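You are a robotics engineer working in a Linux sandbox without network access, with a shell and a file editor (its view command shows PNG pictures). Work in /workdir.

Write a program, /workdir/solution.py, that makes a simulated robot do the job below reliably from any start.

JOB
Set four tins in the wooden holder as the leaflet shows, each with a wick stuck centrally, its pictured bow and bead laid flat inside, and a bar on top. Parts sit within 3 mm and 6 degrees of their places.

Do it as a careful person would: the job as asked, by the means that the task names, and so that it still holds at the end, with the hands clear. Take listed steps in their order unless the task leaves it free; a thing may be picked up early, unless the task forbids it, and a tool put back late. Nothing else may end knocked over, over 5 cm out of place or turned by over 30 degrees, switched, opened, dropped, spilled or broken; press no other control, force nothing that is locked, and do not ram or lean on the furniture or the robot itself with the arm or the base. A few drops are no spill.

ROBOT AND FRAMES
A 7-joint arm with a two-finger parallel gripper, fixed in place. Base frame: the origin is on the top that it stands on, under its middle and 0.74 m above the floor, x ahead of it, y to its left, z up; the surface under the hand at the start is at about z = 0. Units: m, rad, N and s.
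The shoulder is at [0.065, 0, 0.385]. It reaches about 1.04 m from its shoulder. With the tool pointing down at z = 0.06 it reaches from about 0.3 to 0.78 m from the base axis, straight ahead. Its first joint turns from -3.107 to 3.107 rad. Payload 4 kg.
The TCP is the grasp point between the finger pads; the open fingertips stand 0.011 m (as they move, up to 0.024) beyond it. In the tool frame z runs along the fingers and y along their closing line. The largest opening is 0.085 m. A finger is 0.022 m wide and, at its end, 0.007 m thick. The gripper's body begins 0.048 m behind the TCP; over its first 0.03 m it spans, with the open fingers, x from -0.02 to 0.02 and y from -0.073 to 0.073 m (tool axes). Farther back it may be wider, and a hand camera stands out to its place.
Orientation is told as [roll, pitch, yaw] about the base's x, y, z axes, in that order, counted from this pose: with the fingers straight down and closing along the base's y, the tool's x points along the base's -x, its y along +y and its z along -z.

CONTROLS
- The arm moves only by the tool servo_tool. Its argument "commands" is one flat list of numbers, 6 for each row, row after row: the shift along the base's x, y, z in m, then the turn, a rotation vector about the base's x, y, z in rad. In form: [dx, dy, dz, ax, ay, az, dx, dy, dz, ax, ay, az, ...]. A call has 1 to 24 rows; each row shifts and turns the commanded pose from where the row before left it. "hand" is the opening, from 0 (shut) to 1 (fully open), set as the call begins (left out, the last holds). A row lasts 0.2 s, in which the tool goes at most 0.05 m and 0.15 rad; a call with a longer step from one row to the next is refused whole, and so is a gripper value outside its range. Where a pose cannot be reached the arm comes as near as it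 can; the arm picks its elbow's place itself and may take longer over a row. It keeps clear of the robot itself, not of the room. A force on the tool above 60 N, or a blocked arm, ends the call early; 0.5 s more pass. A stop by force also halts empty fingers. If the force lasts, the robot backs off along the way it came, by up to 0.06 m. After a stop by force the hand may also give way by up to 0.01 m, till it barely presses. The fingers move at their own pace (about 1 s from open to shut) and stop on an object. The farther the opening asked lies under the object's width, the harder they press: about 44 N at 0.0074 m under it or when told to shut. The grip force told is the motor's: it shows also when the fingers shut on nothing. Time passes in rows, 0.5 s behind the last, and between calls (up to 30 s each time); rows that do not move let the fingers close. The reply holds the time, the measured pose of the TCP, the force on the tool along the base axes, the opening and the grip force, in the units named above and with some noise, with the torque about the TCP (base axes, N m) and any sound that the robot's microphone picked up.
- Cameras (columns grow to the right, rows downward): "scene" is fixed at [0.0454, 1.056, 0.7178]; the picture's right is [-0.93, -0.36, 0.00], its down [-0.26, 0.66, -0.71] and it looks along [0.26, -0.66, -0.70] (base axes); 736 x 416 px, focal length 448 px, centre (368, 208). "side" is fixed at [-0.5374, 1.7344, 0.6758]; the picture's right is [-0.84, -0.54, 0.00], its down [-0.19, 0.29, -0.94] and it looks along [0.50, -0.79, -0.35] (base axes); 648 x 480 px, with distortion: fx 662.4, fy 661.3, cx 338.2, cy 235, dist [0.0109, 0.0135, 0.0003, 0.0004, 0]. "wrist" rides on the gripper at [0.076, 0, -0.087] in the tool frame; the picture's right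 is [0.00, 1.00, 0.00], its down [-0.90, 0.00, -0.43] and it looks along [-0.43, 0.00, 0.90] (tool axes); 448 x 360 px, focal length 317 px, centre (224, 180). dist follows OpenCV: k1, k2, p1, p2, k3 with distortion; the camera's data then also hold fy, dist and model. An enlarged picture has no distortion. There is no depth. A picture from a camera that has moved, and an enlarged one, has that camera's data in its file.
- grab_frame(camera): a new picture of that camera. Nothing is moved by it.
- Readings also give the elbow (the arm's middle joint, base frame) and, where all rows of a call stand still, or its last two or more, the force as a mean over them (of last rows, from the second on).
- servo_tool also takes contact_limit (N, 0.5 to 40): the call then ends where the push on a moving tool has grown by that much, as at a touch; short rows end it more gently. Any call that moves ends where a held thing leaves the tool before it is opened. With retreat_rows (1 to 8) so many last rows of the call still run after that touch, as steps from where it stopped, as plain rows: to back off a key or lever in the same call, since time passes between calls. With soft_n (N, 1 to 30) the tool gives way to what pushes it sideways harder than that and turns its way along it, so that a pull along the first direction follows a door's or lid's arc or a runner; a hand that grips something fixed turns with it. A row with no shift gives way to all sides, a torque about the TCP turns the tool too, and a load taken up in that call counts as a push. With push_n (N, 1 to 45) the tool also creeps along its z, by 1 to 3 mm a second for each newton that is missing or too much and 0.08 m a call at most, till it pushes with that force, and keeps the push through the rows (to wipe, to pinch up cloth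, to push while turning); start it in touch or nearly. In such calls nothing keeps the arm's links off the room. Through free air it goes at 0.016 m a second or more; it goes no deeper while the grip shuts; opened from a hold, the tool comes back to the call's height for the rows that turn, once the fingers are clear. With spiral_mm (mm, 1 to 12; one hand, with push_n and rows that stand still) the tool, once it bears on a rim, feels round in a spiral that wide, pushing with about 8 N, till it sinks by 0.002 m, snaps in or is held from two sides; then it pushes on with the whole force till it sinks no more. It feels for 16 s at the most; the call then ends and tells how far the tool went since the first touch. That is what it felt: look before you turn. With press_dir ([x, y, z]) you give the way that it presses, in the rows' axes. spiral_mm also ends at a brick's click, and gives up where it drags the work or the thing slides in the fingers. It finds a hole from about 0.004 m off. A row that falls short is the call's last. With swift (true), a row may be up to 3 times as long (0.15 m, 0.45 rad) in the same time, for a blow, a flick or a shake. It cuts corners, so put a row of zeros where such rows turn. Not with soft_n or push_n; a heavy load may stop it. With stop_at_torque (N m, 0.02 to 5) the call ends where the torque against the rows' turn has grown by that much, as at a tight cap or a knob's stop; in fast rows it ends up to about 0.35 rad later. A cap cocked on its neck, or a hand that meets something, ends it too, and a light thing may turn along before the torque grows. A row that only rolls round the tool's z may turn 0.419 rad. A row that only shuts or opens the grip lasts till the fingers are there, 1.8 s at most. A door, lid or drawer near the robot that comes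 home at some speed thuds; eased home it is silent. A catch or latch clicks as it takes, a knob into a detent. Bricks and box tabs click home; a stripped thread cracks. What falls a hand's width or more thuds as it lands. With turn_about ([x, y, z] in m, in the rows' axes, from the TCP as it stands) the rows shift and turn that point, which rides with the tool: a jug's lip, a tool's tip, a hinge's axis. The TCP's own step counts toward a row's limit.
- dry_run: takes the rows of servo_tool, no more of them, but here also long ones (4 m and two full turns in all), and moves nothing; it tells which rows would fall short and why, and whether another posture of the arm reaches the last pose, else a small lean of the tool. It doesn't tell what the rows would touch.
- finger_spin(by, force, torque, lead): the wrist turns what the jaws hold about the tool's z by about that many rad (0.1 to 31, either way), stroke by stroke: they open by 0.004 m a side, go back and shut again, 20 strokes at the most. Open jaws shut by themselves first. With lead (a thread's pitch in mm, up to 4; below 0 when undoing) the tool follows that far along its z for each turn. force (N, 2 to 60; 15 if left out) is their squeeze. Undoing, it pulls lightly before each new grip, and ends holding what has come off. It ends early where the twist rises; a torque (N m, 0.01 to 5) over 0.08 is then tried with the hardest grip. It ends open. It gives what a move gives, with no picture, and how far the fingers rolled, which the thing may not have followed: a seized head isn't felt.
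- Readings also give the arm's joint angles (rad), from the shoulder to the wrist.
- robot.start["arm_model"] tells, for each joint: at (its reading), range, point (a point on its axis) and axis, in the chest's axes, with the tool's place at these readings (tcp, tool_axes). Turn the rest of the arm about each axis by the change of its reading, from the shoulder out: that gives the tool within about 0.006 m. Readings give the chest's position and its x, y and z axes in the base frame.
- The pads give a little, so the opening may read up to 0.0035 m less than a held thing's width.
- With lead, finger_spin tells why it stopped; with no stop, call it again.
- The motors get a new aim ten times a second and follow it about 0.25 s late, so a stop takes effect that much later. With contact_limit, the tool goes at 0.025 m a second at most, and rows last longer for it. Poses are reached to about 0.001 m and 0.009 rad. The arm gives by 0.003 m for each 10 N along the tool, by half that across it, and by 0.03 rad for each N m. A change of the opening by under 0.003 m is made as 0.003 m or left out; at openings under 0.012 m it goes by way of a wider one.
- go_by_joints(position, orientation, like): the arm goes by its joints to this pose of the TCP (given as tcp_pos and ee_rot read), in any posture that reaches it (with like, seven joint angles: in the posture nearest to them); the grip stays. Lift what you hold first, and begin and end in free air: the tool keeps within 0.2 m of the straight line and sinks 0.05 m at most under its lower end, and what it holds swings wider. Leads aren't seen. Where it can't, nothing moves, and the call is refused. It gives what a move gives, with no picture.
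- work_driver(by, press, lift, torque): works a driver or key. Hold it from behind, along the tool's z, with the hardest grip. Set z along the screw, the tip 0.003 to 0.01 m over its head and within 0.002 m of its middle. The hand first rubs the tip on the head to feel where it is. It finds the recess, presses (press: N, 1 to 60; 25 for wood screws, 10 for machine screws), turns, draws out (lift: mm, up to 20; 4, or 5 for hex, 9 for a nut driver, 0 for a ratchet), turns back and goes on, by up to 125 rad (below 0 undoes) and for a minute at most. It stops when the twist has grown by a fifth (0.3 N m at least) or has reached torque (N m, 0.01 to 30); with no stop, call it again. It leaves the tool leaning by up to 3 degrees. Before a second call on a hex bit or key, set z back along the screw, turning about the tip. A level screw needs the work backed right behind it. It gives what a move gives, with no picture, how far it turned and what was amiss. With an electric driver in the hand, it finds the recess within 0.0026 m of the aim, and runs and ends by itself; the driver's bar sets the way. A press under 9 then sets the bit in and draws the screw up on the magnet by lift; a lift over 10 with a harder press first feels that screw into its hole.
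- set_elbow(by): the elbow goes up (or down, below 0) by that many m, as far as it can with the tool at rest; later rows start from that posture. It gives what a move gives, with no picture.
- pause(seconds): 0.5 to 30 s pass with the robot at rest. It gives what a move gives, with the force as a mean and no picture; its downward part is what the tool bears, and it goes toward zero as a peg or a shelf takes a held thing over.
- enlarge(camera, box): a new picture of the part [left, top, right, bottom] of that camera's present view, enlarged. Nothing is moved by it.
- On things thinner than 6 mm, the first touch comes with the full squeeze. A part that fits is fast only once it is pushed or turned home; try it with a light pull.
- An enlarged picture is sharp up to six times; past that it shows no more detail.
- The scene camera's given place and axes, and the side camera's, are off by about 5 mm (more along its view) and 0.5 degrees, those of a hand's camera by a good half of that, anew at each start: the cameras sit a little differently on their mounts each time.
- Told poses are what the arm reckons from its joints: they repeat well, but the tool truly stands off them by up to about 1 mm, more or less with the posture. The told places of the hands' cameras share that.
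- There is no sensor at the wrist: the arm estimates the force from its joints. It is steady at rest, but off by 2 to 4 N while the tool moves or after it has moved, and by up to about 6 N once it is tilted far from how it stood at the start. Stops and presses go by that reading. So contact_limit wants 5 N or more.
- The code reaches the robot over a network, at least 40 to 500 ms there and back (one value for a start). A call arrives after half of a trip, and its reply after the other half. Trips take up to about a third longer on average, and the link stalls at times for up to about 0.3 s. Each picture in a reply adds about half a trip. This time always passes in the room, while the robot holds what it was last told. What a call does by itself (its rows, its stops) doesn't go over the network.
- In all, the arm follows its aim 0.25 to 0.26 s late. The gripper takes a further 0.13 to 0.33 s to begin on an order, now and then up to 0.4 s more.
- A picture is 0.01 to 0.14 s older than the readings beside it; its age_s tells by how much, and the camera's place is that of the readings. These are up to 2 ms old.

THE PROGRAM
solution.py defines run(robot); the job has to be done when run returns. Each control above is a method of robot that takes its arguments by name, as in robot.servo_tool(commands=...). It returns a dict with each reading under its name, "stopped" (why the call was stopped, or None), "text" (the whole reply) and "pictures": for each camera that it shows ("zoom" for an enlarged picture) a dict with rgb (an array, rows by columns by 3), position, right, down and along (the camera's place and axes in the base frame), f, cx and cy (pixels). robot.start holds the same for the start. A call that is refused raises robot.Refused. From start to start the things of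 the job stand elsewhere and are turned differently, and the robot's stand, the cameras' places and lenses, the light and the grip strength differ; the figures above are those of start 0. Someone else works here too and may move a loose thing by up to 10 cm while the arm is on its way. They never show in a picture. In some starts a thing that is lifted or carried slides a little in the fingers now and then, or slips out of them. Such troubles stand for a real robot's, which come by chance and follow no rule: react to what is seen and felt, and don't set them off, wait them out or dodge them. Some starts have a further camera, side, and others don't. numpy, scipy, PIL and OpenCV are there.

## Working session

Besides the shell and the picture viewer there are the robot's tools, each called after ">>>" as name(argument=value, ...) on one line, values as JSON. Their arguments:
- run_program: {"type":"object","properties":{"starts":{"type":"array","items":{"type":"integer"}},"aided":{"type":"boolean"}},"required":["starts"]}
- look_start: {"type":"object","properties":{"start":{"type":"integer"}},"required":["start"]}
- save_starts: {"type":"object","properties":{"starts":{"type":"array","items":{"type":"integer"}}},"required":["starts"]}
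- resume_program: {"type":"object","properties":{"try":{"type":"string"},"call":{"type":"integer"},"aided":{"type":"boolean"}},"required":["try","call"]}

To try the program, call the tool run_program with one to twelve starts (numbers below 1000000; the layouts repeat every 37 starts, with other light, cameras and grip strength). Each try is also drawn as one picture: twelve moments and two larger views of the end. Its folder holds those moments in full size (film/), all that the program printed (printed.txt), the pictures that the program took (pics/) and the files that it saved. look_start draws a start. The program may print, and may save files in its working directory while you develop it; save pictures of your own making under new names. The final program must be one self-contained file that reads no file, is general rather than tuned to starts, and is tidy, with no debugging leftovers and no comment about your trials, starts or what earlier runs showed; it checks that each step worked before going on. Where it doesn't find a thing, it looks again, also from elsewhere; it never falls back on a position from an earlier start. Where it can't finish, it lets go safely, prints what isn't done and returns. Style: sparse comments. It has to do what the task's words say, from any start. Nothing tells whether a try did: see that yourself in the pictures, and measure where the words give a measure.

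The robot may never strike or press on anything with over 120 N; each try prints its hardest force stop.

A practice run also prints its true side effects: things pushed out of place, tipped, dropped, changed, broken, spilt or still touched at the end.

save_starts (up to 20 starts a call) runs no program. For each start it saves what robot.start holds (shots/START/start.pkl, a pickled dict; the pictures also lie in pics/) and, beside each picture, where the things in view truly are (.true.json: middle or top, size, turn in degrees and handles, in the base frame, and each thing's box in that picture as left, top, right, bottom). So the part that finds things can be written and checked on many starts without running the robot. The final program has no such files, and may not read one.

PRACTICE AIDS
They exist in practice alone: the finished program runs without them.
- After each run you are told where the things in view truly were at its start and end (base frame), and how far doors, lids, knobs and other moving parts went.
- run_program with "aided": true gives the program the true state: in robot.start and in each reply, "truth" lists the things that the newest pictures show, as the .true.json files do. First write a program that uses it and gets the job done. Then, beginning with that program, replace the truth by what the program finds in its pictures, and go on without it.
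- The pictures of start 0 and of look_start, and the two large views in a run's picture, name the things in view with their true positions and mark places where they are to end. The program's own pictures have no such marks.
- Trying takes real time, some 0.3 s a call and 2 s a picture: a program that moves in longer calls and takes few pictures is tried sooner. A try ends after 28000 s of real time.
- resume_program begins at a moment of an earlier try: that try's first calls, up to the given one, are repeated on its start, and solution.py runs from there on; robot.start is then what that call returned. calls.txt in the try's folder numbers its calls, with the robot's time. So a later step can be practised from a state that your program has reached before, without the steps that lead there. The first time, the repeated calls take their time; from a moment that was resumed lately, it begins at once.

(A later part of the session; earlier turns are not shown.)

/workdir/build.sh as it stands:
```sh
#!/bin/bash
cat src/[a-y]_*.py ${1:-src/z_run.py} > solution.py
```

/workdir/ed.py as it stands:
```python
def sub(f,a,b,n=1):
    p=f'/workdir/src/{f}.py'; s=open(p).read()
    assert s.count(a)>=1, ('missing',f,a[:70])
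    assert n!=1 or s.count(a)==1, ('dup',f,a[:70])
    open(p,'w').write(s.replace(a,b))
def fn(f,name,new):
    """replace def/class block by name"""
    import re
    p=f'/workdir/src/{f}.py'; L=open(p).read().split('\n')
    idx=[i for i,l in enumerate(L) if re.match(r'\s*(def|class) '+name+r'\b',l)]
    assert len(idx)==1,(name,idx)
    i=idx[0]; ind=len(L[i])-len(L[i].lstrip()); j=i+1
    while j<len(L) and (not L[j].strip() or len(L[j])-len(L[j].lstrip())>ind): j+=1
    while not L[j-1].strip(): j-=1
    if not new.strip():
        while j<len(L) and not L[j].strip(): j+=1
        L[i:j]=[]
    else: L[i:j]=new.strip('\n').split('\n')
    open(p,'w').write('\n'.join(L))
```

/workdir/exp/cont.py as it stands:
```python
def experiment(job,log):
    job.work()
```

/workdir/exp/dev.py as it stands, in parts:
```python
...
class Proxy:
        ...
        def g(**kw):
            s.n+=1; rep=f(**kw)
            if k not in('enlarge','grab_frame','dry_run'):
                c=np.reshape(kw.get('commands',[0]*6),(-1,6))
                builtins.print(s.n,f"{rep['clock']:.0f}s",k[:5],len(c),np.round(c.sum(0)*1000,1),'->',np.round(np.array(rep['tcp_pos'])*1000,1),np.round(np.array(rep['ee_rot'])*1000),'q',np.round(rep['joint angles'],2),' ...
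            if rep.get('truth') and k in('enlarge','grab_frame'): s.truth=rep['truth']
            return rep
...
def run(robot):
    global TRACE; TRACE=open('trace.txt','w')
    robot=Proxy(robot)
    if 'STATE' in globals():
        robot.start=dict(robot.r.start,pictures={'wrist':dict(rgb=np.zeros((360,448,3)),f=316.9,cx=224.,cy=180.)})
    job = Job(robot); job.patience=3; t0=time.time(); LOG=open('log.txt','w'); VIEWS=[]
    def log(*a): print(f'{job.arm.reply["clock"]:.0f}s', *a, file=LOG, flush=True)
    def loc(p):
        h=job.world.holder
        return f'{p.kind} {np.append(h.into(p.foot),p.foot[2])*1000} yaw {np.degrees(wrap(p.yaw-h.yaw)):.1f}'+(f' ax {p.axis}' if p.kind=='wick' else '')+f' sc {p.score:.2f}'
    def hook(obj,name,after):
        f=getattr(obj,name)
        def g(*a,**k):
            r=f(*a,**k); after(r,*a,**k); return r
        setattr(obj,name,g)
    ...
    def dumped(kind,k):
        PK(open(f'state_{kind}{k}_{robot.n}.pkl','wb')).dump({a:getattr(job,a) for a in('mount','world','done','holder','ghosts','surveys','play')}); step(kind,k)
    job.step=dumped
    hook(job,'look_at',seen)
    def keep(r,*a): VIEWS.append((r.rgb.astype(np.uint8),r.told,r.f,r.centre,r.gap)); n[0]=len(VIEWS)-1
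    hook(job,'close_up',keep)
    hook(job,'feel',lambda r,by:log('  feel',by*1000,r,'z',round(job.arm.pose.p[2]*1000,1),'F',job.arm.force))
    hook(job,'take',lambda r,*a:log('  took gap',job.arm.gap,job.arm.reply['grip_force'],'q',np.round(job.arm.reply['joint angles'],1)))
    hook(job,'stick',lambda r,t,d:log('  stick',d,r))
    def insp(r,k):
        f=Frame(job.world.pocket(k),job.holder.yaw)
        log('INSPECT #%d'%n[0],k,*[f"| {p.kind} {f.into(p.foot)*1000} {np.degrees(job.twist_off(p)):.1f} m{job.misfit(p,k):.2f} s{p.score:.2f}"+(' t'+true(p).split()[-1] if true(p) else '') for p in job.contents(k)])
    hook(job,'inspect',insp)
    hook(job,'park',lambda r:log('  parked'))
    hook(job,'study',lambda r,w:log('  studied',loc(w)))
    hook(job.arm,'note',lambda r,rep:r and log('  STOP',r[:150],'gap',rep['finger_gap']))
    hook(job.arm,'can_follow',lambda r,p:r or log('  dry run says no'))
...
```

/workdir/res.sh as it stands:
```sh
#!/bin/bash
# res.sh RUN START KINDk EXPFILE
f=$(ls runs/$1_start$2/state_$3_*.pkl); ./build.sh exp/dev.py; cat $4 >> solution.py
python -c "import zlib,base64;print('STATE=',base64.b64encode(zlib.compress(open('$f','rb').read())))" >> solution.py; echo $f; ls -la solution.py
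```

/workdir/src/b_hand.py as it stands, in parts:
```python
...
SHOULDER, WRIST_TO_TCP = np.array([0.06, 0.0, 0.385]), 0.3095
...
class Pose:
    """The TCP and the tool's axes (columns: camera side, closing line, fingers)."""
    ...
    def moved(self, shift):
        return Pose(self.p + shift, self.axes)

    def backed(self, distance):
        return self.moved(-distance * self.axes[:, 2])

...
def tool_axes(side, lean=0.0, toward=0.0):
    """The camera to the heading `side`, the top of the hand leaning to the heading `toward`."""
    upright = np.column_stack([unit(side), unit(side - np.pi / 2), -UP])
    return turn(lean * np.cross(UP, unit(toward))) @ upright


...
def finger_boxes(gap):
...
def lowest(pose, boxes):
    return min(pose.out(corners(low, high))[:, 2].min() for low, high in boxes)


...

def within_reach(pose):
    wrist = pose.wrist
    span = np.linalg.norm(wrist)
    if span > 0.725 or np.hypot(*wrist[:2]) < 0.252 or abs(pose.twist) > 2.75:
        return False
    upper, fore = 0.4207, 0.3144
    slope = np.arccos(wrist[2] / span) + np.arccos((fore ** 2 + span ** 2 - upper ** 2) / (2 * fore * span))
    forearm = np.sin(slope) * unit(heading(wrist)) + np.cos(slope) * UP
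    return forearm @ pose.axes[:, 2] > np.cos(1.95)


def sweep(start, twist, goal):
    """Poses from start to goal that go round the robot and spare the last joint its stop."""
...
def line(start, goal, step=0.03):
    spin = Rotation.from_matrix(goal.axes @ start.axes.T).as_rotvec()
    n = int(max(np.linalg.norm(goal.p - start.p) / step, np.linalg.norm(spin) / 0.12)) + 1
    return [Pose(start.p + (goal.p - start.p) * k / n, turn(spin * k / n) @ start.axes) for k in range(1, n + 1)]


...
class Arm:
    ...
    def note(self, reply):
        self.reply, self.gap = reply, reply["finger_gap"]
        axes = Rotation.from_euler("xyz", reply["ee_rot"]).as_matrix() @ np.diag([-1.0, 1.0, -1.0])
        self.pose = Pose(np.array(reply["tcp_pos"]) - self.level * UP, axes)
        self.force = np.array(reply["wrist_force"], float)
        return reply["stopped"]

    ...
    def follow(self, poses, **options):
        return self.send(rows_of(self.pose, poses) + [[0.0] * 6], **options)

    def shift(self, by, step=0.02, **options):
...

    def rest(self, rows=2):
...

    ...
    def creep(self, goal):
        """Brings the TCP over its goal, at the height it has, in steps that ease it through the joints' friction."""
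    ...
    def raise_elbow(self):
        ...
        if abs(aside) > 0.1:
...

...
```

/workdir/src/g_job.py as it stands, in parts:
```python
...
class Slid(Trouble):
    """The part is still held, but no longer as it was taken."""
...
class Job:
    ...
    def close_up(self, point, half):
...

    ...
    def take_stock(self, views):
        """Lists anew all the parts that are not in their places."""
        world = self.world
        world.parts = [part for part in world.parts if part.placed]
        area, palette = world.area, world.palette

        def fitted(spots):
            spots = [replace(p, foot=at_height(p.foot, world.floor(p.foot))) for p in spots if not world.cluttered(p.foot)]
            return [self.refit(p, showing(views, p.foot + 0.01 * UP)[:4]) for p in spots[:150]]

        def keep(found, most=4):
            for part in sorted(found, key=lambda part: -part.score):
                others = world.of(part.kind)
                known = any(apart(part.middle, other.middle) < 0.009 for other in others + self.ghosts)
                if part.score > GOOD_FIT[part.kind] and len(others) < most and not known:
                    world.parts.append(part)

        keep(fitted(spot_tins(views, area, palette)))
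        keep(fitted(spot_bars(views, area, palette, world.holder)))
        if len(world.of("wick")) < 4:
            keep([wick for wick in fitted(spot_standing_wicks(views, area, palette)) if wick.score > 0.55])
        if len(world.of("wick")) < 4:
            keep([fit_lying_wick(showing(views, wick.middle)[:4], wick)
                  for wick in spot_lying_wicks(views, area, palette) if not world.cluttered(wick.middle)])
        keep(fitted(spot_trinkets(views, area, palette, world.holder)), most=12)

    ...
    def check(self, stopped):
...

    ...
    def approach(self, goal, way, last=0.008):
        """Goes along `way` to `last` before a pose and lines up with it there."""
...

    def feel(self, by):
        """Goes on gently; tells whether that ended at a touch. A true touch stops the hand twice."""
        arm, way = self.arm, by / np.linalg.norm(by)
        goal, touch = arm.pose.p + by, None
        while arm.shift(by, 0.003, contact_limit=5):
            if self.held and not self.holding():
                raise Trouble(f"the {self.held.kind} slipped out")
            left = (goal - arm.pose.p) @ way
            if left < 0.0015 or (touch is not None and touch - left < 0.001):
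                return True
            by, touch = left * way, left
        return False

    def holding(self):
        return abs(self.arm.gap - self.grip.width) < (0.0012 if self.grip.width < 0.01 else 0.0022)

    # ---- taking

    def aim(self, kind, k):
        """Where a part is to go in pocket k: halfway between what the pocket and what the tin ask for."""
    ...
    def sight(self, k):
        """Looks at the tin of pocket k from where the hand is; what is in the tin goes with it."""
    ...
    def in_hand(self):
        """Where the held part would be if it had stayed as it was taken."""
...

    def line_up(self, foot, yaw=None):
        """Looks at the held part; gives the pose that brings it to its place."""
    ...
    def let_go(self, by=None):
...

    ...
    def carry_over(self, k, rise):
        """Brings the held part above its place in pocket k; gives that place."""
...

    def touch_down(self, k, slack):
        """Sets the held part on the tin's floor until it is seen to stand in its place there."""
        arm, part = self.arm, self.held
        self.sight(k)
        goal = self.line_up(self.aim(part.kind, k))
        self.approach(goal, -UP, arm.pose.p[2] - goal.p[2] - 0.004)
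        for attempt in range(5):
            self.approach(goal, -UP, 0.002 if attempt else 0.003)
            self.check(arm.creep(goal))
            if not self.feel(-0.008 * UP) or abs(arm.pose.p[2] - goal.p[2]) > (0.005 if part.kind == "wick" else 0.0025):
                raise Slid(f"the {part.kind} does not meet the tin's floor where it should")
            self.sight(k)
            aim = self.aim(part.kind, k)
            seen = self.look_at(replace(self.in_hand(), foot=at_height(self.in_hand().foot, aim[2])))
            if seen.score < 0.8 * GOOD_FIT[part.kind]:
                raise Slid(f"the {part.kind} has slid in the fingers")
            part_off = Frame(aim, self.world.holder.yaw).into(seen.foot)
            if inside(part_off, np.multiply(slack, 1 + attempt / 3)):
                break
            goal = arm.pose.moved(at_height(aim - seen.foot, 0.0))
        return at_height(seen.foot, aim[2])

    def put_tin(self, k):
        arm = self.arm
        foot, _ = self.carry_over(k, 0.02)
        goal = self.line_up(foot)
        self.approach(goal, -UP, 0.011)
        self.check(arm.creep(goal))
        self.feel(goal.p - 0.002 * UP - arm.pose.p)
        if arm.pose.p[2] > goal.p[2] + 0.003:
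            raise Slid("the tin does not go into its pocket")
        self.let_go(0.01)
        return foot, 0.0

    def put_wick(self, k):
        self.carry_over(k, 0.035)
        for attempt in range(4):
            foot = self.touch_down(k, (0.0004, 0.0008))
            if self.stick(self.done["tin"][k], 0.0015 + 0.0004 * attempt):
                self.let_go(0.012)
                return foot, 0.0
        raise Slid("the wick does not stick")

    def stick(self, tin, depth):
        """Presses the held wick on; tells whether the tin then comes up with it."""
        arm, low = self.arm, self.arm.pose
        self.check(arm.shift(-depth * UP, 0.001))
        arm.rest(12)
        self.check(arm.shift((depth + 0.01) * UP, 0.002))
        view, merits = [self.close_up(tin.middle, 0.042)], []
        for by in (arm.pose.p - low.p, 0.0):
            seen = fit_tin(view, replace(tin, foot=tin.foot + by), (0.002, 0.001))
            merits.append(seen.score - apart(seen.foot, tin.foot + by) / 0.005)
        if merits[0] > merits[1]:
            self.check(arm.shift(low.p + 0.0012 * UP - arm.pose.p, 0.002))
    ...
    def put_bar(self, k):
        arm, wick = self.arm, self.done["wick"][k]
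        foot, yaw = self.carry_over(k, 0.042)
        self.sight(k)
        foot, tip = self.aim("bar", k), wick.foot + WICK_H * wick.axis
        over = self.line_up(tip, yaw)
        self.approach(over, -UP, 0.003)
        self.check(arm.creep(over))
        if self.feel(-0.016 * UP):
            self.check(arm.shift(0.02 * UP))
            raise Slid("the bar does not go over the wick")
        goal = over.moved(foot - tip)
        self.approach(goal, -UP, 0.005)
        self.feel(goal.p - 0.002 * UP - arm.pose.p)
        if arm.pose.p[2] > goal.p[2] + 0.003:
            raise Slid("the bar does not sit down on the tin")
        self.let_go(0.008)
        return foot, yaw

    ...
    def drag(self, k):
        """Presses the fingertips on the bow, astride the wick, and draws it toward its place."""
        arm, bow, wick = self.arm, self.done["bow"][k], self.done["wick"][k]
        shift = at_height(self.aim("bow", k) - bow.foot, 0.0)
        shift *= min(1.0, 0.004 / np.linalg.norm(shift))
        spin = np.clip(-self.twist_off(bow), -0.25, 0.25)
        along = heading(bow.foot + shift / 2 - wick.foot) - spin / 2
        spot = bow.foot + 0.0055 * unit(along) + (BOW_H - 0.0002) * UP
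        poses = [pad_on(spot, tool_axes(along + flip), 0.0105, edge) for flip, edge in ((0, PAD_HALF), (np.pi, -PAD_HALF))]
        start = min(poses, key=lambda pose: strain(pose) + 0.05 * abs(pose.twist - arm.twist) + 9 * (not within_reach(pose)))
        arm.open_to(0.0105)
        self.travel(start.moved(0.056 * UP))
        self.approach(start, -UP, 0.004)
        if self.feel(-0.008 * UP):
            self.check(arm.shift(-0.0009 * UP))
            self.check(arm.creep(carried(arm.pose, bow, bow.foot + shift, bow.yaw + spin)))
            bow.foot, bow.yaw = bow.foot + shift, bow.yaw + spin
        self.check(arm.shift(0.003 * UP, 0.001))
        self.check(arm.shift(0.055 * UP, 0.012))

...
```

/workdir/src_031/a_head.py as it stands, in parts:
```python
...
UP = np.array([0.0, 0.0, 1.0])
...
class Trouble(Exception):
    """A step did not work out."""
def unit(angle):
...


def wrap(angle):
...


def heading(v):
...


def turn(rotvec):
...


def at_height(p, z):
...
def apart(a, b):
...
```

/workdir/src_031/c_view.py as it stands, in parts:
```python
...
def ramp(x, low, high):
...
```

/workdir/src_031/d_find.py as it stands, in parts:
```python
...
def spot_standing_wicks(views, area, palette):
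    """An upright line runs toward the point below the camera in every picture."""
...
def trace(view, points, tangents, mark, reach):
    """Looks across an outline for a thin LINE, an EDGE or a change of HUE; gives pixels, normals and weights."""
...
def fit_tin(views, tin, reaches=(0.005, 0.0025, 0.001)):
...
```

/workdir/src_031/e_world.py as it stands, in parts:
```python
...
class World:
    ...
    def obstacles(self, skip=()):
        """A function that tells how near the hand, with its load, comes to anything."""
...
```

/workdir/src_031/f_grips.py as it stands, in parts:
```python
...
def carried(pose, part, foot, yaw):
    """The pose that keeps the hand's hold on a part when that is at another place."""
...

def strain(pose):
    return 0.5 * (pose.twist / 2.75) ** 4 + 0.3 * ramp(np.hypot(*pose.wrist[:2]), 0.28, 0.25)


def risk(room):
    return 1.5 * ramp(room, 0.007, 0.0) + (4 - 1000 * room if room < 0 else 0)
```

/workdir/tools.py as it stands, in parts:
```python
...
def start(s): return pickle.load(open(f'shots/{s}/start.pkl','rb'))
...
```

```bash
cd /workdir && python - <<'E'
from ed import *
fn('b_hand','creep','''
    def glide(self, goal, way):
        """Closes in on a goal along a level way, never turning back: a joint that reverses jumps a little."""
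        for most in (0.0004, 0.002, 0.002, 0.002, 0.002):
            left = (goal.p - self.pose.p) @ way
            stopped = left > 0.00012 and self.shift(min(0.9 * left, most) * way)
            if stopped or left <= 0.00012:
                return stopped
        return None

    def pose_at(self, joints):
        model = self.robot.start["arm_model"]
        p, axes = np.array(model["tcp"]), np.array(model["tool_axes"]).T
        for point, axis, by in list(zip(model["point"], model["axis"], joints - model["at"]))[::-1]:
            spin = turn(by * np.array(axis))
            p, axes = point + spin @ (p - point), spin @ axes
        return Pose(p + SHOULDER[2] * UP, axes)

    @property
    def flipped(self):
        """Whether the forearm has rolled over, so that the wrist's joints are near their stops."""
        return abs(self.reply["joint angles"][4]) > 1.9

    def unflipping(self):
        """Poses that roll the forearm back."""
        now = np.array(self.reply["joint angles"])
        bent = np.r_[now[:5], np.copysign(0.35, now[5]), now[6]]
        rolled = np.r_[now[:4], 0.0, bent[5], np.clip(now[6] + now[4], -2.5, 2.5)]
        off = self.pose.p - self.pose_at(now).p
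        return [self.pose_at(q).moved(off) for q in (*np.linspace(now, bent, 4), *np.linspace(bent, rolled, 20))]
''')
fn('b_hand','settle','''
    def settle(self, goal):
        """Works off what is left between the TCP and its goal."""
        for _ in range(3):
            miss = goal.p - self.pose.p
            if np.linalg.norm(miss) < 0.0007:
                break
            stopped = self.shift(0.5 * miss)
            if stopped:
                return stopped
        return None
''')
fn('b_hand','within_reach','''
def wrist_bend(pose):
    """The fingers' direction along the forearm, below it and beside it, with the elbow up."""
    wrist, upper, fore = pose.wrist, 0.4207, 0.3144
    span, out = np.linalg.norm(wrist), unit(heading(wrist))
    slope = np.arccos(wrist[2] / span) + np.arccos(np.clip((fore ** 2 + span ** 2 - upper ** 2) / (2 * fore * span), -1, 1))
    forearm, beside = np.sin(slope) * out + np.cos(slope) * UP, np.cross(UP, out)
    return np.array([forearm, np.cross(beside, forearm), beside]) @ pose.axes[:, 2]


def within_reach(pose):
    wrist = pose.wrist
    return (np.linalg.norm(wrist) < 0.725 and np.hypot(*wrist[:2]) > 0.252 and abs(pose.twist) < 2.75
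            and wrist_bend(pose)[0] > np.cos(1.95))
''')
fn('f_grips','strain','''
def strain(pose):
    """How near a pose takes the arm to its stops, or to rolling its forearm over."""
    _, below, beside = wrist_bend(pose)
    return (0.5 * (pose.twist / 2.75) ** 4 + 0.3 * ramp(np.hypot(*pose.wrist[:2]), 0.28, 0.25)
            + 0.8 * ramp(abs(beside) - 0.7 * max(below, 0), 0.03, 0.25))
''')
fn('g_job','travel','''
    def fly(self, path_from):
        """Follows path_from(pose), a list of poses, no higher than the things on the way demand."""
        arm, load, clearance = self.arm, self.load(), self.world.obstacles([self.held])
        for rise in np.arange(0, max(0.01, 0.34 - arm.pose.p[2]), 0.012):
            up = arm.pose.moved(rise * UP)
            path = path_from(up)
            if all(clearance(pose, arm.gap, load) > 0.007 and lowest(pose, finger_boxes(arm.gap) + load) > 0.008
                   for pose in path):
                break
        return line(arm.pose, up) + [up] + path

    def travel(self, goal):
        """Goes to a pose in free air."""
        arm = self.arm
        for _ in range(3):
            if arm.flipped:
                poses = arm.unflipping()
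                self.check(arm.follow(self.clear_path(lambda z: [p.moved(max(0.0, z - poses[0].p[2]) * UP) for p in poses], 0.03)))
            path = self.clear_path(lambda z: sweep(arm.pose.above(z), arm.twist, goal.above(z)), 0.007)
            self.check(arm.follow(path + path[-1:] + line(path[-1], goal)))
            arm.raise_elbow()
            if not arm.flipped:
                break
        if np.linalg.norm(arm.pose.p - goal.p) > 0.002 or np.linalg.norm(arm.pose.axes - goal.axes) > 0.02:
            if np.linalg.norm(arm.pose.p - goal.p) < 0.06:
                self.check(arm.follow(line(arm.pose, goal)))
        if np.linalg.norm(arm.pose.p - goal.p) > 0.005 or np.linalg.norm(arm.pose.axes - goal.axes) > 0.07:
            raise Trouble("the arm did not reach its pose")
''')
fn('g_job','fly','''
    def clear_path(self, path_at, room):
        """The way up to path_at(height), and that path, no higher than the things on the way demand."""
        arm, load, clearance = self.arm, self.load(), self.world.obstacles([self.held])
        for height in np.arange(0.05, 0.35, 0.012):
            path = path_at(height)
            if all(clearance(pose, arm.gap, load) > room and lowest(pose, finger_boxes(arm.gap) + load) > room
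                   for pose in path):
                break
        up = arm.pose.above(height)
        return line(arm.pose, up) + [up] + path
''')
sub('g_job','''                poses = arm.unflipping()
                self.check(arm.follow(self.clear_path(lambda z: [p.moved(max(0.0, z - poses[0].p[2]) * UP) for p in poses], 0.03)))
''','''                self.check(arm.follow(self.clear_path(lambda z: arm.unflipping(arm.pose.above(z)), 0.04)))
''')
sub('b_hand','''    def unflipping(self):
        """Poses that roll the forearm back."""''','''    def unflipping(self, start):
        """Poses that roll the forearm back, from a start at or straight above the tool."""''')
sub('b_hand','off = self.pose.p - self.pose_at(now).p','off = start.p - self.pose_at(now).p')
sub('b_hand','''    def backed(self''','''    def above(self, z):
        return self.moved(max(0.0, z - self.p[2]) * UP)

    def backed(self''')
fn('g_job','feel','''
    def feel(self, by):
        """Goes on gently; tells whether that ended at a touch. A true touch stops the hand twice, or holds it back."""
        arm, way = self.arm, by / np.linalg.norm(by)
        goal, touch = arm.pose.p + by, None
        while arm.shift(by, 0.003, contact_limit=5):
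            if self.held and not self.holding():
                raise Trouble(f"the {self.held.kind} slipped out")
            left = (goal - arm.pose.p) @ way
            if left < 0.0015 or (touch is not None and touch - left < 0.001):
                return True
            by, touch = left * way, left
        left = (goal - arm.pose.p) @ way
        if left > 0.0016:
            self.check(arm.shift(-left * way))
        return left > 0.0016
''')
sub('g_job','''            self.approach(goal, -UP, 0.002 if attempt else 0.003)
            self.check(arm.creep(goal))
            if not self.feel(-0.008 * UP) or''','''            self.approach(goal.moved(-0.0016 * way), -UP, 0.002 if attempt else 0.003)
            self.check(arm.glide(goal, way))
            if not self.feel(-0.009 * UP) or''')
sub('g_job','''        arm, part = self.arm, self.held
        self.sight(k)
        goal = self.line_up(self.aim(part.kind, k))
        self.approach(goal, -UP, arm.pose.p[2] - goal.p[2] - 0.004)
''','''        arm, part, way = self.arm, self.held, -unit(self.world.holder.yaw)
        self.sight(k)
        goal = self.line_up(self.aim(part.kind, k))
        self.check(arm.shift(at_height(goal.p - 0.0016 * way - arm.pose.p, 0.0)))
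''')
sub('g_job','''        self.approach(goal, -UP, 0.011)
        self.check(arm.creep(goal))
''','''        self.approach(goal, -UP, 0.011)
''')
sub('g_job','''        self.check(arm.creep(over))
''','')
sub('g_job','''        self.approach(start, -UP, 0.004)
        if self.feel(-0.008 * UP):
            self.check(arm.shift(-0.0009 * UP))
            self.check(arm.creep(carried(arm.pose, bow, bow.foot + shift, bow.yaw + spin)))
''','''        way = shift / np.linalg.norm(shift)
        self.approach(start.moved(-0.001 * way), -UP, 0.004)
        self.check(arm.shift(0.0007 * way))
        if self.feel(-0.008 * UP):
            self.check(arm.shift(-0.0009 * UP))
            goal = carried(arm.pose, bow, bow.foot + shift, bow.yaw + spin)
            self.check(arm.follow(line(arm.pose, goal.moved(-0.5 * shift), 0.001)))
            self.check(arm.glide(goal, way))
''')
fn('g_job','put_wick','''
    def put_wick(self, k):
        self.carry_over(k, 0.035)
        for attempt in range(4):
            try:
                foot = self.touch_down(k, (0.0004, 0.0009))
            except Trouble:
                foot = at_height(self.in_hand().foot, self.aim("wick", k)[2])
                if not self.holding() or not self.lifts_tin(k):
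                    raise
                break
            self.check(self.arm.shift(-(0.0015 + 0.0004 * attempt) * UP, 0.001))
            self.arm.rest(12)
            if self.lifts_tin(k):
                break
        else:
            raise Slid("the wick does not stick")
        self.let_go(0.012)
        return foot, 0.0
''')
fn('g_job','stick','''
    def lifts_tin(self, k):
        """Lifts the held wick a little; if the tin comes up with it, sets that down again."""
        arm, tin, low = self.arm, self.done["tin"][k], self.arm.pose
        self.check(arm.shift(0.011 * UP, 0.002))
        view, merits = [self.close_up(tin.middle, 0.042)], []
        for by in (arm.pose.p - low.p, 0.0):
            seen = fit_tin(view, replace(tin, foot=tin.foot + by), (0.002, 0.001))
            merits.append(seen.score - apart(seen.foot, tin.foot + by) / 0.005)
        if merits[0] > merits[1]:
            self.check(arm.shift(low.p + 0.0012 * UP - arm.pose.p, 0.002))
        return merits[0] > merits[1]
''')
sub('g_job','''            keep([wick for wick in fitted(spot_standing_wicks(views, area, palette)) if wick.score > 0.55])
''','''            keep([grounded(wick) for wick in fitted(spot_standing_wicks(views, area, palette)) if wick.score > 0.55])
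''')
sub('g_job','''        def keep(found, most=4):''','''        def grounded(wick):
            floor = world.floor(wick.foot)
            flat = abs(wick.foot[2] - floor) < 0.0025 and wick.axis[2] > np.cos(0.05)
            return replace(wick, foot=at_height(wick.foot, floor)) if flat else wick

        def keep(found, most=4):''')
s=open('exp/dev.py').read()
s=s.replace("hook(job,'stick',lambda r,t,d:log('  stick',d,r))","hook(job,'lifts_tin',lambda r,k:log('  lifts',r))\n    hook(job.arm,'glide',lambda r,g,w:log('  glide left',round((g.p-job.arm.pose.p)@w*1000,2)))")
import pickle
s=s.replace("robot.start=dict(robot.r.start,","robot.start=dict(robot.r.start,arm_model=%r,"%pickle.load(open('shots/0/start.pkl','rb'))['arm_model'])
open('exp/dev.py','w').write(s)
E
cat > exp/v.py <<'E'
from lib import *
import pickle
s=pickle.load(open('shots/0/start.pkl','rb'))
class R: start=s
a=Arm(R)
p=a.pose_at(np.array([1.55,0.9,0.39,1.82,2.54,-0.55,-2.35])); print(p.p,p.axes.round(2), wrist_bend(p))
E
cat lib.py | head -5; ./build.sh; PYTHONPATH=. python exp/v.py; ./res.sh 032 0 bow0 exp/cont.py
```

```text
import glob
exec(compile(''.join(open(f).read() for f in sorted(glob.glob('/workdir/src/[a-y]_*.py'))),'solution','exec'))
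import pickle
def load(s,run='*'):
    f=sorted(glob.glob(f'/workdir/runs/{run}_start{s}/data.pkl'))[-1]
runs/032_start0/state_bow0_487.pkl
-rw-r--r-- 1 agent agent 599157 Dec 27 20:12 solution.pyTraceback (most recent call last):
  File "/workdir/exp/v.py", line 1, in <module>
    from lib import *
  File "/workdir/lib.py", line 2, in <module>
    exec(compile(''.join(open(f).read() for f in sorted(glob.glob('/workdir/src/[a-y]_*.py'))),'solution','exec'))
    ~~~~^^^^^^^^^^^^^^^^^^^^^^^^^^^^^^^^^^^^^^^^^^^^^^^^^^^^^^^^^^^^^^^^^^^^^^^^^^^^^^^^^^^^^^^^^^^^^^^^^^^^^^^^^^
  File "solution", line 6, in <module>
    D,o,yaw=pickle.load(open(f,'rb'))
    ^^^^^^
ModuleNotFoundError: No module named 'cv2'
```

```bash
cd /workdir && python - < exp/v.py
```

```text
[0.18527631 0.44160604 0.06435103] [[ 0.01  1.   -0.  ]
 [ 1.   -0.01 -0.01]
 [-0.01 -0.   -1.  ]] [ 0.89279762  0.4504564  -0.00201218]
```

>>> resume_program(try="032_start0", call=487, aided=true)

```text
start 0: the program ran to its end; ended at 909 s after 94 calls; force stops 0; side effects: none; picture: runs/034_start0/film.png
truly, at the start (base frame, m): unwicked tin middle [0.212, 0.672, 0.013], turned -129.0 degrees; tabbed wick middle [0.19, 0.301, 0.027], turned -136.0 degrees; puffy black bow middle [0.251, 0.247, 0.008], turned -80.0 degrees; large yellow bead middle [0.209, 0.201, 0.011], turned -90.0 degrees; wick bar middle [0.468, 0.701, 0.006], turned 145.0 degrees; unwicked tin middle [0.073, 0.474, 0.013], turned 24.0 degrees; tabbed wick middle [0.37, 0.261, 0.027], turned 70.0 degrees; puffy red bow middle [0.167, 0.247, 0.008], turned -105.0 degrees; large green bead middle [0.293, 0.201, 0.011], turned -90.0 degrees; wick bar middle [0.348, 0.554, 0.006], turned -97.0 degrees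; unwicked tin middle [0.39, 0.443, 0.013], turned 142.0 degrees; tabbed wick middle [0.391, 0.089, 0.027], turned -164.0 degrees; puffy blue bow middle [0.293, 0.247, 0.008], turned -90.0 degrees; large pink bead middle [0.167, 0.201, 0.011], turned -90.0 degrees; wick bar middle [0.25, 0.568, 0.006], turned 98.0 degrees; unwicked tin middle [0.072, 0.671, 0.013], turned -63.0 degrees
truly, at the end (base frame, m): unwicked tin middle [0.281, 0.357, 0.019], turned -144.0 degrees; tabbed wick middle [0.28, 0.357, 0.035], turned -113.0 degrees; puffy black bow middle [0.251, 0.247, 0.008], turned -80.0 degrees; large yellow bead middle [0.209, 0.201, 0.011], turned -90.0 degrees; wick bar middle [0.468, 0.701, 0.006], turned 145.0 degrees; unwicked tin middle [0.282, 0.443, 0.019], turned -6.0 degrees; tabbed wick middle [0.28, 0.443, 0.035], turned 115.0 degrees; puffy red bow middle [0.167, 0.247, 0.008], turned -105.0 degrees; large green bead middle [0.293, 0.201, 0.011], turned -90.0 degrees; wick bar middle [0.348, 0.554, 0.006], turned -97.0 degrees; unwicked tin middle [0.189, 0.357, 0.019], turned 158.0 degrees; tabbed wick middle [0.188, 0.443, 0.035], turned -89.0 degrees; puffy blue bow middle [0.395, 0.321, 0.004], turned -30.0 degrees; large pink bead middle [0.167, 0.201, 0.011], turned -90.0 degrees; wick bar middle [0.25, 0.568, 0.006], turned 98.0 degrees; unwicked tin middle [0.189, 0.443, 0.019], turned -78.0 degrees
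bow 1: the arm did not reach its pose
bow 1: the arm did not reach its pose
bow 1: the arm was stopped: stopped in row 14: the arm was blocked (hand on something outside); the commanded pose is now the measured one
Stopping: bow 1 could not be put in
Not done: bow 1, bow 2, bow 3, bow 4, bead 1, bead 2, bead 3, bead 4, bar 1, bar 2, bar 3, bar 4
real 76
```

```bash
cd /workdir && cat > tr <<'E'
#!/bin/bash
cat runs/$1_start$2/trace.txt | tr -s ' ' | sed 's/servo //; s/\[ /[/g; s/\. / /g; s/\.\]/]/g; s/ \]/]/g' | awk -v m=${5:-0} "\$1>=$3 && \$1<=$4 && (\$3>=m || \$3!~/^[0-9]/)" | cut -c1-190
E
chmod +x tr; ./tr 034 0 0 100 4
```

```text
4 686s 24 [28.2 -98.8 210.8 -338.9 -81.5 -25.1] -> [234.2 231.6 312.1] [-79 110 -1021] q [0.5 0.13 -0.32 2.07 3.04 -1 -1.78] F [0 1 -1] 0.0324 
5 688s 10 [-118.8 13.8 41.4 64.3 408 53.3] -> [115.7 245.4 353.3] [-396 382 -1028] q [0.46 0.13 -0.36 2.07 2.71 -1.28 -1.58] F [2 0 -2] 0.0324 
6 694s 24 [168.3 2 -257.9 -669.6 -426.4 -2081.5] -> [283.9 247.7 94.6] [0 2 -3137] q [1.29 0.76 0.64 2.26 2.03 -0.48 -2.87] F [-1 -0 -2] 0.0324 
7 696s set_e 1 [0 0 0 0 0 0] -> [284 247.8 94.8] [-2 3 -3135] q [1.23 0.74 0.56 2.26 2.1 -0.42 -2.94] F [-1 0 -2] 0.0324 
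8 701s 24 [102.9 81 236.5 255.8 -352.1 64.2] -> [386.5 328.7 331.2] [-253 354 -3116] q [1.89 0.73 1.71 2.04 2.05 -1.02 -2.83] F [-2 0 -1] 0.0324 
9 704s 9 [79.4 -23.4 37.2 -58.2 -286.1 -58.8] -> [465.8 305.1 368] [-178 642 -3130] q [1.89 0.73 1.71 2.04 2.03 -0.73 -2.77] F [-3 0 -1] 0.0324 
10 708s 15 [-181.8 -57.7 -272.6 -177.6 639 -62.3] -> [283.9 247.6 95] [5 4 -3136] q [1.58 1.01 1.13 2.26 1.81 -0.9 -2.67] F [-0 0 -1] 0.0324 
11 710s set_e 1 [0 0 0 0 0 0] -> [283.9 247.7 95.1] [5 4 -3136] q [1.19 0.72 0.48 2.25 2.2 -0.38 -3.05] F [-1 1 -0] 0.0324 
12 716s 24 [87.1 94.6 234.7 307.5 -299.1 52] -> [371.6 342.5 329.7] [-300 309 -3121] q [1.9 0.72 1.7 2.04 2.02 -1.06 -2.84] F [-1 2 -0] 0.0324 
13 718s 9 [85.2 -22.9 35 -53.2 -299.2 -69.6] -> [456.3 319.6 365.6] [-236 606 3133] q [1.89 0.74 1.73 2.03 1.97 -0.79 -2.76] F [-3 1 -2] 0.0324 
14 722s 15 [-172.3 -72.2 -270.2 -228 603.6 -57.5] -> [284.1 247.3 95.1] [5 5 -3138] q [1.6 1.04 1.17 2.26 1.79 -0.94 -2.65] F [1 0 -1] 0.0324 
15 724s set_e 1 [0 0 0 0 0 0] -> [284.1 247.4 95.4] [5 7 -3138] q [1.26 0.75 0.59 2.26 2.08 -0.44 -2.93] F [-0 1 -1] 0.0324 
17 727s 5 [-0.3 -0.5 -51 5 7 -3.7] -> [283.9 246.9 44.4] [-2 2 3138] q [1.17 0.88 0.46 2.25 1.74 -0.35 -2.61] F [-1 1 -1] 0.0324 
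18 729s 5 [-0.1 0 -14 0 0 0] -> [284.1 247.1 30.5] [-2 2 3138] q [1.14 0.92 0.42 2.25 1.64 -0.33 -2.52] F [-1 2 1] 0.0324 
23 740s 24 [96 61.1 251.2 190.6 -324.4 63.6] -> [380.6 308.3 324.3] [-190 323 -3112] q [1.88 0.75 1.74 2.04 2.11 -1.07 -2.85] F [-1 1 1] 0.0229 
24 743s 10 [83.1 -20.4 38.3 -57.4 -300 -37.8] -> [462.8 287.9 362.1] [-105 621 -3105] q [1.88 0.78 1.76 2.03 2.07 -0.79 -2.78] F [-4 -0 -2] 0.0229 
25 746s 17 [-271 155.4 -263.7 -113 622.8 -68.4] -> [349.2 368.4 230] [-65 306 -3117] q [1.91 1.03 1.57 1.98 1.98 -1.06 -3.06] F [1 2 -2] 0.0229 
26 747s set_e 1 [0 0 0 0 0 0] -> [349.3 368.4 229.9] [-64 307 -3117] q [1.91 1.03 1.57 1.98 1.98 -1.06 -3.06] F [1 2 -2] 0.0229 
27 748s 24 [188.1 77.4 270.9 110.8 -973.4 221.8] -> [349 368.4 235.1] [-64 307 -3117] q [1.91 1.04 1.59 1.97 1.98 -1.08 -3.06] F [1 2 -3] 0.0229 
28 749s 8 [15.3 -10.1 73.6 33.1 -243.3 -41.3] -> [349.2 368.4 236.5] [-68 316 -3119] q [1.92 1.04 1.6 1.98 1.98 -1.08 -3.06] F [0 3 -3] 0.0229 
29 750s 12 [-157.4 74.9 -138.1 -70.6 319.2 -35.7] -> [346.6 370 234.3] [-65 307 -3117] q [1.92 1.05 1.6 1.97 1.97 -1.1 -3.06] F [-0 3 -1] 0.0229 
30 751s set_e 1 [0 0 0 0 0 0] -> [346.7 370 234.3] [-65 307 -3117] q [1.92 1.05 1.6 1.97 1.97 -1.1 -3.06] F [-0 3 -0] 0.0229 
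31 752s 24 [188.3 68.2 256.1 80 -941.8 199.2] -> [347 369.9 239.8] [-65 307 -3117] q [1.92 1.06 1.62 1.97 1.98 -1.12 -3.06] F [-0 2 -1] 0.0229 
32 754s 10 [16.1 -2.2 94.3 48.4 -310.1 -16.8] -> [346.8 370 239.8] [-65 307 -3117] q [1.92 1.06 1.62 1.97 1.98 -1.12 -3.06] F [0 1 -1] 0.0229 
33 755s 12 [-155 73.3 -141.4 -67.9 310.2 -36.9] -> [346.7 370.9 238.8] [-65 307 -3117] q [1.92 1.06 1.62 1.96 1.98 -1.12 -3.06] F [-0 1 -0] 0.0229 
34 756s set_e 1 [0 0 0 0 0 0] -> [346.7 370.9 238.9] [-65 307 -3117] q [1.92 1.06 1.62 1.96 1.98 -1.12 -3.06] F [-0 1 -0] 0.0229 
36 758s 24 [189.9 68.2 258.1 75.9 -965.5 200.2] -> [346.7 370.9 238.9] [-65 307 -3117] q [1.92 1.06 1.62 1.96 1.98 -1.12 -3.06] F [-0 1 -0] 0.0229 
37 759s 10 [13.9 -2.3 94.8 49.1 -310.3 -15.8] -> [346.7 370.9 238.9] [-65 307 -3117] q [1.92 1.06 1.62 1.96 1.98 -1.12 -3.06] F [-0 1 -0] 0.0229 
38 763s 14 [44.7 -58.3 -186.8 -228.5 271.5 992.4] -> [390.4 311.6 51.7] [0 0 -2101] q [1.41 1.22 1.11 1.86 1.82 -1.04 -1.8] F [-2 3 -1] 0.0229 
39 765s set_e 1 [0 0 0 0 0 0] -> [390.4 311.5 51.7] [0 0 -2103] q [1.15 0.98 0.61 1.85 2.21 -0.63 -2.05] F [-1 2 -1] 0.0229 
40 771s 24 [124.4 79.1 323.8 233.4 -432.5 118.8] -> [515.7 391 376.2] [285 410 -1948] q [1.37 0.52 0.95 1.59 2.55 -0.78 -2.27] F [-3 2 -2] 0.0229 
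41 774s 12 [102.1 -4.4 74.9 25.7 -411 -61.9] -> [617.2 386.9 450.8] [724 544 -1790] q [1.42 0.56 1.07 1.59 2.57 -0.42 -2.24] F [-4 3 1] 0.0229 
42 779s 19 [-225.8 -74.3 -398.7 -232.5 847.3 -86.7] -> [391.2 312.5 51.6] [0 -2 -2101] q [1.1 0.96 0.53 1.84 2.3 -0.59 -2.12] F [-2 1 -1] 0.0229 
43 780s set_e 1 [0 0 0 0 0 0] -> [391.3 312.5 51.8] [0 0 -2101] q [0.98 0.91 0.33 1.84 2.56 -0.49 -2.34] F [-1 2 -1] 0.0229 
44 786s 24 [66.8 113.1 315.5 364.5 -239.3 85.2] -> [458.3 425.7 367.2] [42 431 -2018] q [1.28 0.48 0.79 1.58 2.48 -0.88 -2.3] F [-1 1 -2] 0.0229 
45 789s 12 [127.6 -4.2 65.4 50.8 -449.9 -132.2] -> [586.6 421.1 433] [522 639 -1871] q [1.34 0.51 0.91 1.58 2.5 -0.47 -2.25] F [-4 0 0] 0.0229 
46 794s 18 [-195.2 -108.5 -380.9 -373 713.2 -46.2] -> [390.2 312.5 51.7] [-2 -5 -2100] q [1.1 0.95 0.53 1.84 2.31 -0.59 -2.14] F [-2 2 0] 0.0229 
47 795s set_e 1 [0 0 0 0 0 0] -> [390.6 312.4 51.4] [0 -5 -2100] q [0.98 0.92 0.34 1.83 2.56 -0.5 -2.35] F [-3 0 1] 0.0229 
49 798s 4 [0.2 0.4 -10.1 0 0 0] -> [391.7 313.1 27.1] [-2 -7 -2099] q [0.95 0.97 0.29 1.82 2.56 -0.45 -2.34] F [-2 1 0] 0.0229 
52 803s 6 [0.3 0.3 65 0 0 0] -> [392.1 314.1 92.2] [0 -2 -2098] q [1 0.83 0.38 1.83 2.62 -0.58 -2.4] F [-1 2 -1] 0.032 
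55 810s 24 [95.1 134.7 293 434 -348.8 115.9] -> [487.6 447.9 384.5] [117 539 -1964] q [1.24 0.48 0.74 1.57 2.43 -0.77 -2.23] F [-1 2 0] 0.032 
56 813s 11 [115.4 -14 69.1 39 -415.8 -153] -> [602.9 434.3 455] [601 712 -1815] q [1.31 0.5 0.86 1.58 2.46 -0.37 -2.21] F [-5 1 0] 0.032 
57 817s 18 [-211.6 -121.5 -363.6 -425 789.6 -43.5] -> [391.2 312.5 90.1] [4 -3 -2091] q [1.14 0.88 0.6 1.84 2.37 -0.67 -2.17] F [-0 2 1] 0.032 
58 820s set_e 1 [0 0 0 0 0 0] -> [391.4 312.6 90.3] [4 -2 -2091] q [0.82 0.81 0.09 1.83 3.02 -0.51 -2.74] F [0 2 0] 0.032 
59 825s 24 [38.7 161.4 295.6 543.7 -157 92.8] -> [430.2 474.4 386] [-115 548 -2025] q [1.16 0.44 0.6 1.58 2.35 -0.87 -2.22] F [-2 -1 -1] 0.032 
60 828s 11 [139.1 -9.3 59.1 64.7 -439.1 -226.8] -> [568.9 465.4 445.2] [389 780 -1906] q [1.24 0.47 0.74 1.58 2.33 -0.43 -2.16] F [-2 2 1] 0.032 
61 833s 18 [-177.6 -152.6 -353.8 -546.4 655 -23.7] -> [391.7 312.4 91.3] [3 -2 -2099] q [1.15 0.88 0.6 1.84 2.37 -0.67 -2.18] F [0 -0 -1] 0.032 
62 835s set_e 1 [0 0 0 0 0 0] -> [392 312.6 91.7] [3 -2 -2099] q [1 0.83 0.37 1.84 2.64 -0.57 -2.41] F [-1 0 -2] 0.032 
63 840s 24 [90.9 135.1 292.5 436.7 -336.4 111] -> [482.3 446.8 383.4] [105 546 -1979] q [1.28 0.48 0.78 1.59 2.39 -0.77 -2.21] F [-3 0 0] 0.032 
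64 843s 11 [116.5 -14.1 68.5 38.8 -417.1 -155.1] -> [597.9 433.6 453.2] [593 710 -1820] q [1.36 0.51 0.93 1.59 2.38 -0.39 -2.15] F [-4 0 -0] 0.032 
65 848s 18 [-206.6 -120.8 -361.8 -424.5 783.3 -42.7] -> [392.1 312.6 91.5] [-2 1 -2095] q [1.16 0.89 0.64 1.84 2.32 -0.69 -2.13] F [1 1 -0] 0.032 
66 850s set_e 1 [0 0 0 0 0 0] -> [392.2 312.7 91.7] [-2 1 -2095] q [0.94 0.82 0.29 1.84 2.73 -0.55 -2.48] F [1 1 -0] 0.032 
68 852s 5 [-0.4 0.8 -51.3 -1.9 -1.2 -5.8] -> [391.9 313.4 40.2] [-2 0 -2101] q [0.96 0.94 0.31 1.83 2.56 -0.47 -2.34] F [-2 1 0] 0.032 
69 854s 5 [-0.1 0.1 -13.8 0 0 0] -> [391.3 313.8 26.3] [-4 0 -2101] q [0.95 0.97 0.29 1.83 2.54 -0.44 -2.33] F [-2 -0 2] 0.032 
74 865s 24 [81.3 129 309.1 418.8 -295 99.1] -> [473.4 442.9 378.2] [70 511 -1995] q [1.25 0.47 0.76 1.58 2.43 -0.81 -2.25] F [-3 2 -0] 0.0229 
75 868s 11 [118.1 -12.6 63.3 30.9 -417.3 -144.2] -> [591.1 430.3 441] [547 677 -1850] q [1.33 0.51 0.88 1.58 2.47 -0.42 -2.23] F [-2 1 -2] 0.0229 
76 876s 21 [-399.6 12.9 -342.7 -37.9 948.6 -968] -> [275.6 450.8 162.6] [-51 150 -2941] q [1.89 1.64 1.97 1.82 1.53 -1.83 -3.04] F [-1 -0 -1] 0.0229 
77 877s set_e 1 [0 0 0 0 0 0] -> [276 451 163.1] [-51 152 -2941] q [1.89 1.63 1.97 1.82 1.53 -1.83 -3.04] F [-1 -0 -1] 0.0229 
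79 882s 13 [115.3 -138.6 -130.3 -135.2 107.3 839.2] -> [391.3 312.8 52.1] [-5 0 -2096] q [1.51 1.66 1.64 1.86 1.5 -1.67 -1.76] F [-1 -0 -0] 0.0229 
80 884s set_e 1 [0 0 0 0 0 0] -> [390.8 312.5 52.9] [-7 0 -2096] q [1.49 1.45 1.41 1.86 1.64 -1.39 -1.75] F [-2 1 0] 0.0229 
83 888s 4 [-0.5 0.3 -9.6 0 0 0] -> [391.1 313.1 27] [-7 0 -2096] q [1.48 1.49 1.36 1.85 1.59 -1.35 -1.74] F [-2 0 -1] 0.0229 
86 892s 6 [0.4 -0.2 65 0 0 0] -> [391.1 313.1 91.9] [-7 2 -2096] q [1.5 1.38 1.46 1.86 1.72 -1.42 -1.76] F [-0 -0 -2] 0.032 
89 896s 6 [0.1 -0.1 -0.2 -3.5 -6.1 1.6] -> [391.8 313.1 91.7] [0 -5 -2087] q [1.5 1.38 1.46 1.85 1.73 -1.41 -1.76] F [-0 -0 -2] 0.032 
90 897s set_e 1 [0 0 0 0 0 0] -> [391.7 313.1 91.8] [0 -5 -2087] q [1.43 1.16 1.18 1.85 1.9 -1.11 -1.84] F [0 0 -2] 0.032 
91 903s 24 [216.1 -22.6 335 -134.1 -764.5 86.5] -> [608.4 290.2 427.5] [745 246 -1937] q [1.55 0.92 1.66 1.59 2.25 -0.85 -1.95] F [-1 0 -1] 0.032 
92 906s 17 [76.3 52.8 121.2 71 -471.5 158.3] -> [631.7 355.2 470.3] [942 407 -1677] q [1.6 0.82 1.55 1.66 1.98 -0.52 -1.66] F [-10 -2 3] 0.034 stopped in row 14: the arm was blocked (hand on
```

```bash
cd /workdir && cat > exp/flip.py <<'E'
def experiment(job,log):
    arm=job.arm
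    for r,z in ((0.42,0.12),(0.40,0.25),(0.33,0.25),(0.5,0.3)):
        bearing=heading(arm.pose.wrist)
        goal=Pose(at_height(SHOULDER+r*unit(bearing),z),tool_axes(bearing+0.5))
        arm.follow(sweep(arm.pose,arm.twist,goal))
        q=list(arm.reply['joint angles']); log(q)
        like=[float(x) for x in [bearing,q[1],0,q[3],0,-q[5],wrap(q[6]+q[4])]]
        try:
            r=job.robot.go_by_joints(position=list(arm.reply['tcp_pos']),orientation=list(arm.reply['ee_rot']),like=like); arm.note(r); log(like,r['joint angles'],r['text'][:100])
        except job.robot.Refused as e: log('refused',e)
        if not arm.flipped: break
E
./res.sh 032 0 bow0 exp/flip.py
```

```text
runs/032_start0/state_bow0_487.pkl
-rw-r--r-- 1 agent agent 599805 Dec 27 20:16 solution.py
```

>>> resume_program(try="032_start0", call=487)

```text
start 0: the program ran to its end; ended at 692 s after 5 calls; force stops 0; side effects: none; picture: runs/035_start0/film.png
truly, at the start (base frame, m): unwicked tin middle [0.212, 0.672, 0.013], turned -129.0 degrees; tabbed wick middle [0.19, 0.301, 0.027], turned -136.0 degrees; puffy black bow middle [0.251, 0.247, 0.008], turned -80.0 degrees; large yellow bead middle [0.209, 0.201, 0.011], turned -90.0 degrees; wick bar middle [0.468, 0.701, 0.006], turned 145.0 degrees; unwicked tin middle [0.073, 0.474, 0.013], turned 24.0 degrees; tabbed wick middle [0.37, 0.261, 0.027], turned 70.0 degrees; puffy red bow middle [0.167, 0.247, 0.008], turned -105.0 degrees; large green bead middle [0.293, 0.201, 0.011], turned -90.0 degrees; wick bar middle [0.348, 0.554, 0.006], turned -97.0 degrees; unwicked tin middle [0.39, 0.443, 0.013], turned 142.0 degrees; tabbed wick middle [0.391, 0.089, 0.027], turned -164.0 degrees;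 puffy blue bow middle [0.293, 0.247, 0.008], turned -90.0 degrees; large pink bead middle [0.167, 0.201, 0.011], turned -90.0 degrees; wick bar middle [0.25, 0.568, 0.006], turned 98.0 degrees; unwicked tin middle [0.072, 0.671, 0.013], turned -63.0 degrees
truly, at the end (base frame, m): unwicked tin middle [0.281, 0.357, 0.019], turned -144.0 degrees; tabbed wick middle [0.28, 0.357, 0.035], turned -113.0 degrees; puffy black bow middle [0.251, 0.247, 0.008], turned -80.0 degrees; large yellow bead middle [0.209, 0.201, 0.011], turned -90.0 degrees; wick bar middle [0.468, 0.701, 0.006], turned 145.0 degrees; unwicked tin middle [0.282, 0.443, 0.019], turned -6.0 degrees; tabbed wick middle [0.28, 0.443, 0.035], turned 115.0 degrees; puffy red bow middle [0.167, 0.247, 0.008], turned -105.0 degrees; large green bead middle [0.293, 0.201, 0.011], turned -90.0 degrees; wick bar middle [0.348, 0.554, 0.006], turned -97.0 degrees; unwicked tin middle [0.189, 0.357, 0.019], turned 158.0 degrees; tabbed wick middle [0.188, 0.443, 0.035], turned -89.0 degrees; puffy blue bow middle [0.293, 0.247, 0.008], turned -90.0 degrees; large pink bead middle [0.167, 0.201, 0.011], turned -90.0 degrees; wick bar middle [0.25, 0.568, 0.006], turned 98.0 degrees; unwicked tin middle [0.189, 0.443, 0.019], turned -78.0 degrees
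Not done: bow 1, bow 2, bow 3, bow 4, bead 1, bead 2, bead 3, bead 4, bar 1, bar 2, bar 3, bar 4
real 4
```

```bash
cd /workdir && cat runs/035_start0/log.txt | cut -c1-300; ./tr 035 0 0 100
```

```text
680s [1.084, 0.728, 0.424, 1.965, 2.601, -0.559, -2.135]
689s [0.7944590769824335, 0.728, 0.0, 1.965, 0.0, 0.559, 0.4660000000000002] [0.759, 0.698, -0.047, 1.955, 0.073, 0.48, 0.435] clock: 689.2
tcp_pos: [0.3551, 0.299, 0.1206]
ee_rot: [0.007, 0.005, -1.848]
wrist_force: [0.9, -0.1
!! Not done: bow 1, bow 2, bow 3, bow 4, bead 1, bead 2, bead 3, bead 4, bar 1, bar 2, bar 3, bar 4
!! real 4
1 678s 1 [0 0 0 0 0 0] -> [205.9 330.5 100.9] [2 442 -1045] q [0.35 0.87 -0.62 2.33 2.7 0.06 -1.36] F [-0 3 -2] 0.0851 
2 680s 9 [148.4 -30.8 19.4 -469.8 -68.7 -776] -> [354.6 298.8 120.2] [2 4 -1847] q [1.08 0.73 0.42 1.96 2.6 -0.56 -2.13] F [-1 2 -1] 0.0851 
3 689s go_by 1 [0 0 0 0 0 0] -> [355.1 299 120.6] [7 5 -1848] q [0.76 0.7 -0.05 1.96 0.07 0.48 0.44] F [1 -0 -2] 0.0851 
4 691s 3 [0 0 40 0 0 0] -> [354.5 299.1 160] [2 5 -1849] q [0.74 0.61 -0.06 1.93 0.07 0.59 0.44] F [-1 2 -3] 0.0851 
5 692s 2 [0 0 40.3 0 0 0] -> [354.4 298.7 200.2] [2 3 -1849] q [0.74 0.53 -0.08 1.9 0.06 0.71 0.45] F [-1 2 -1] 0.0851 
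```

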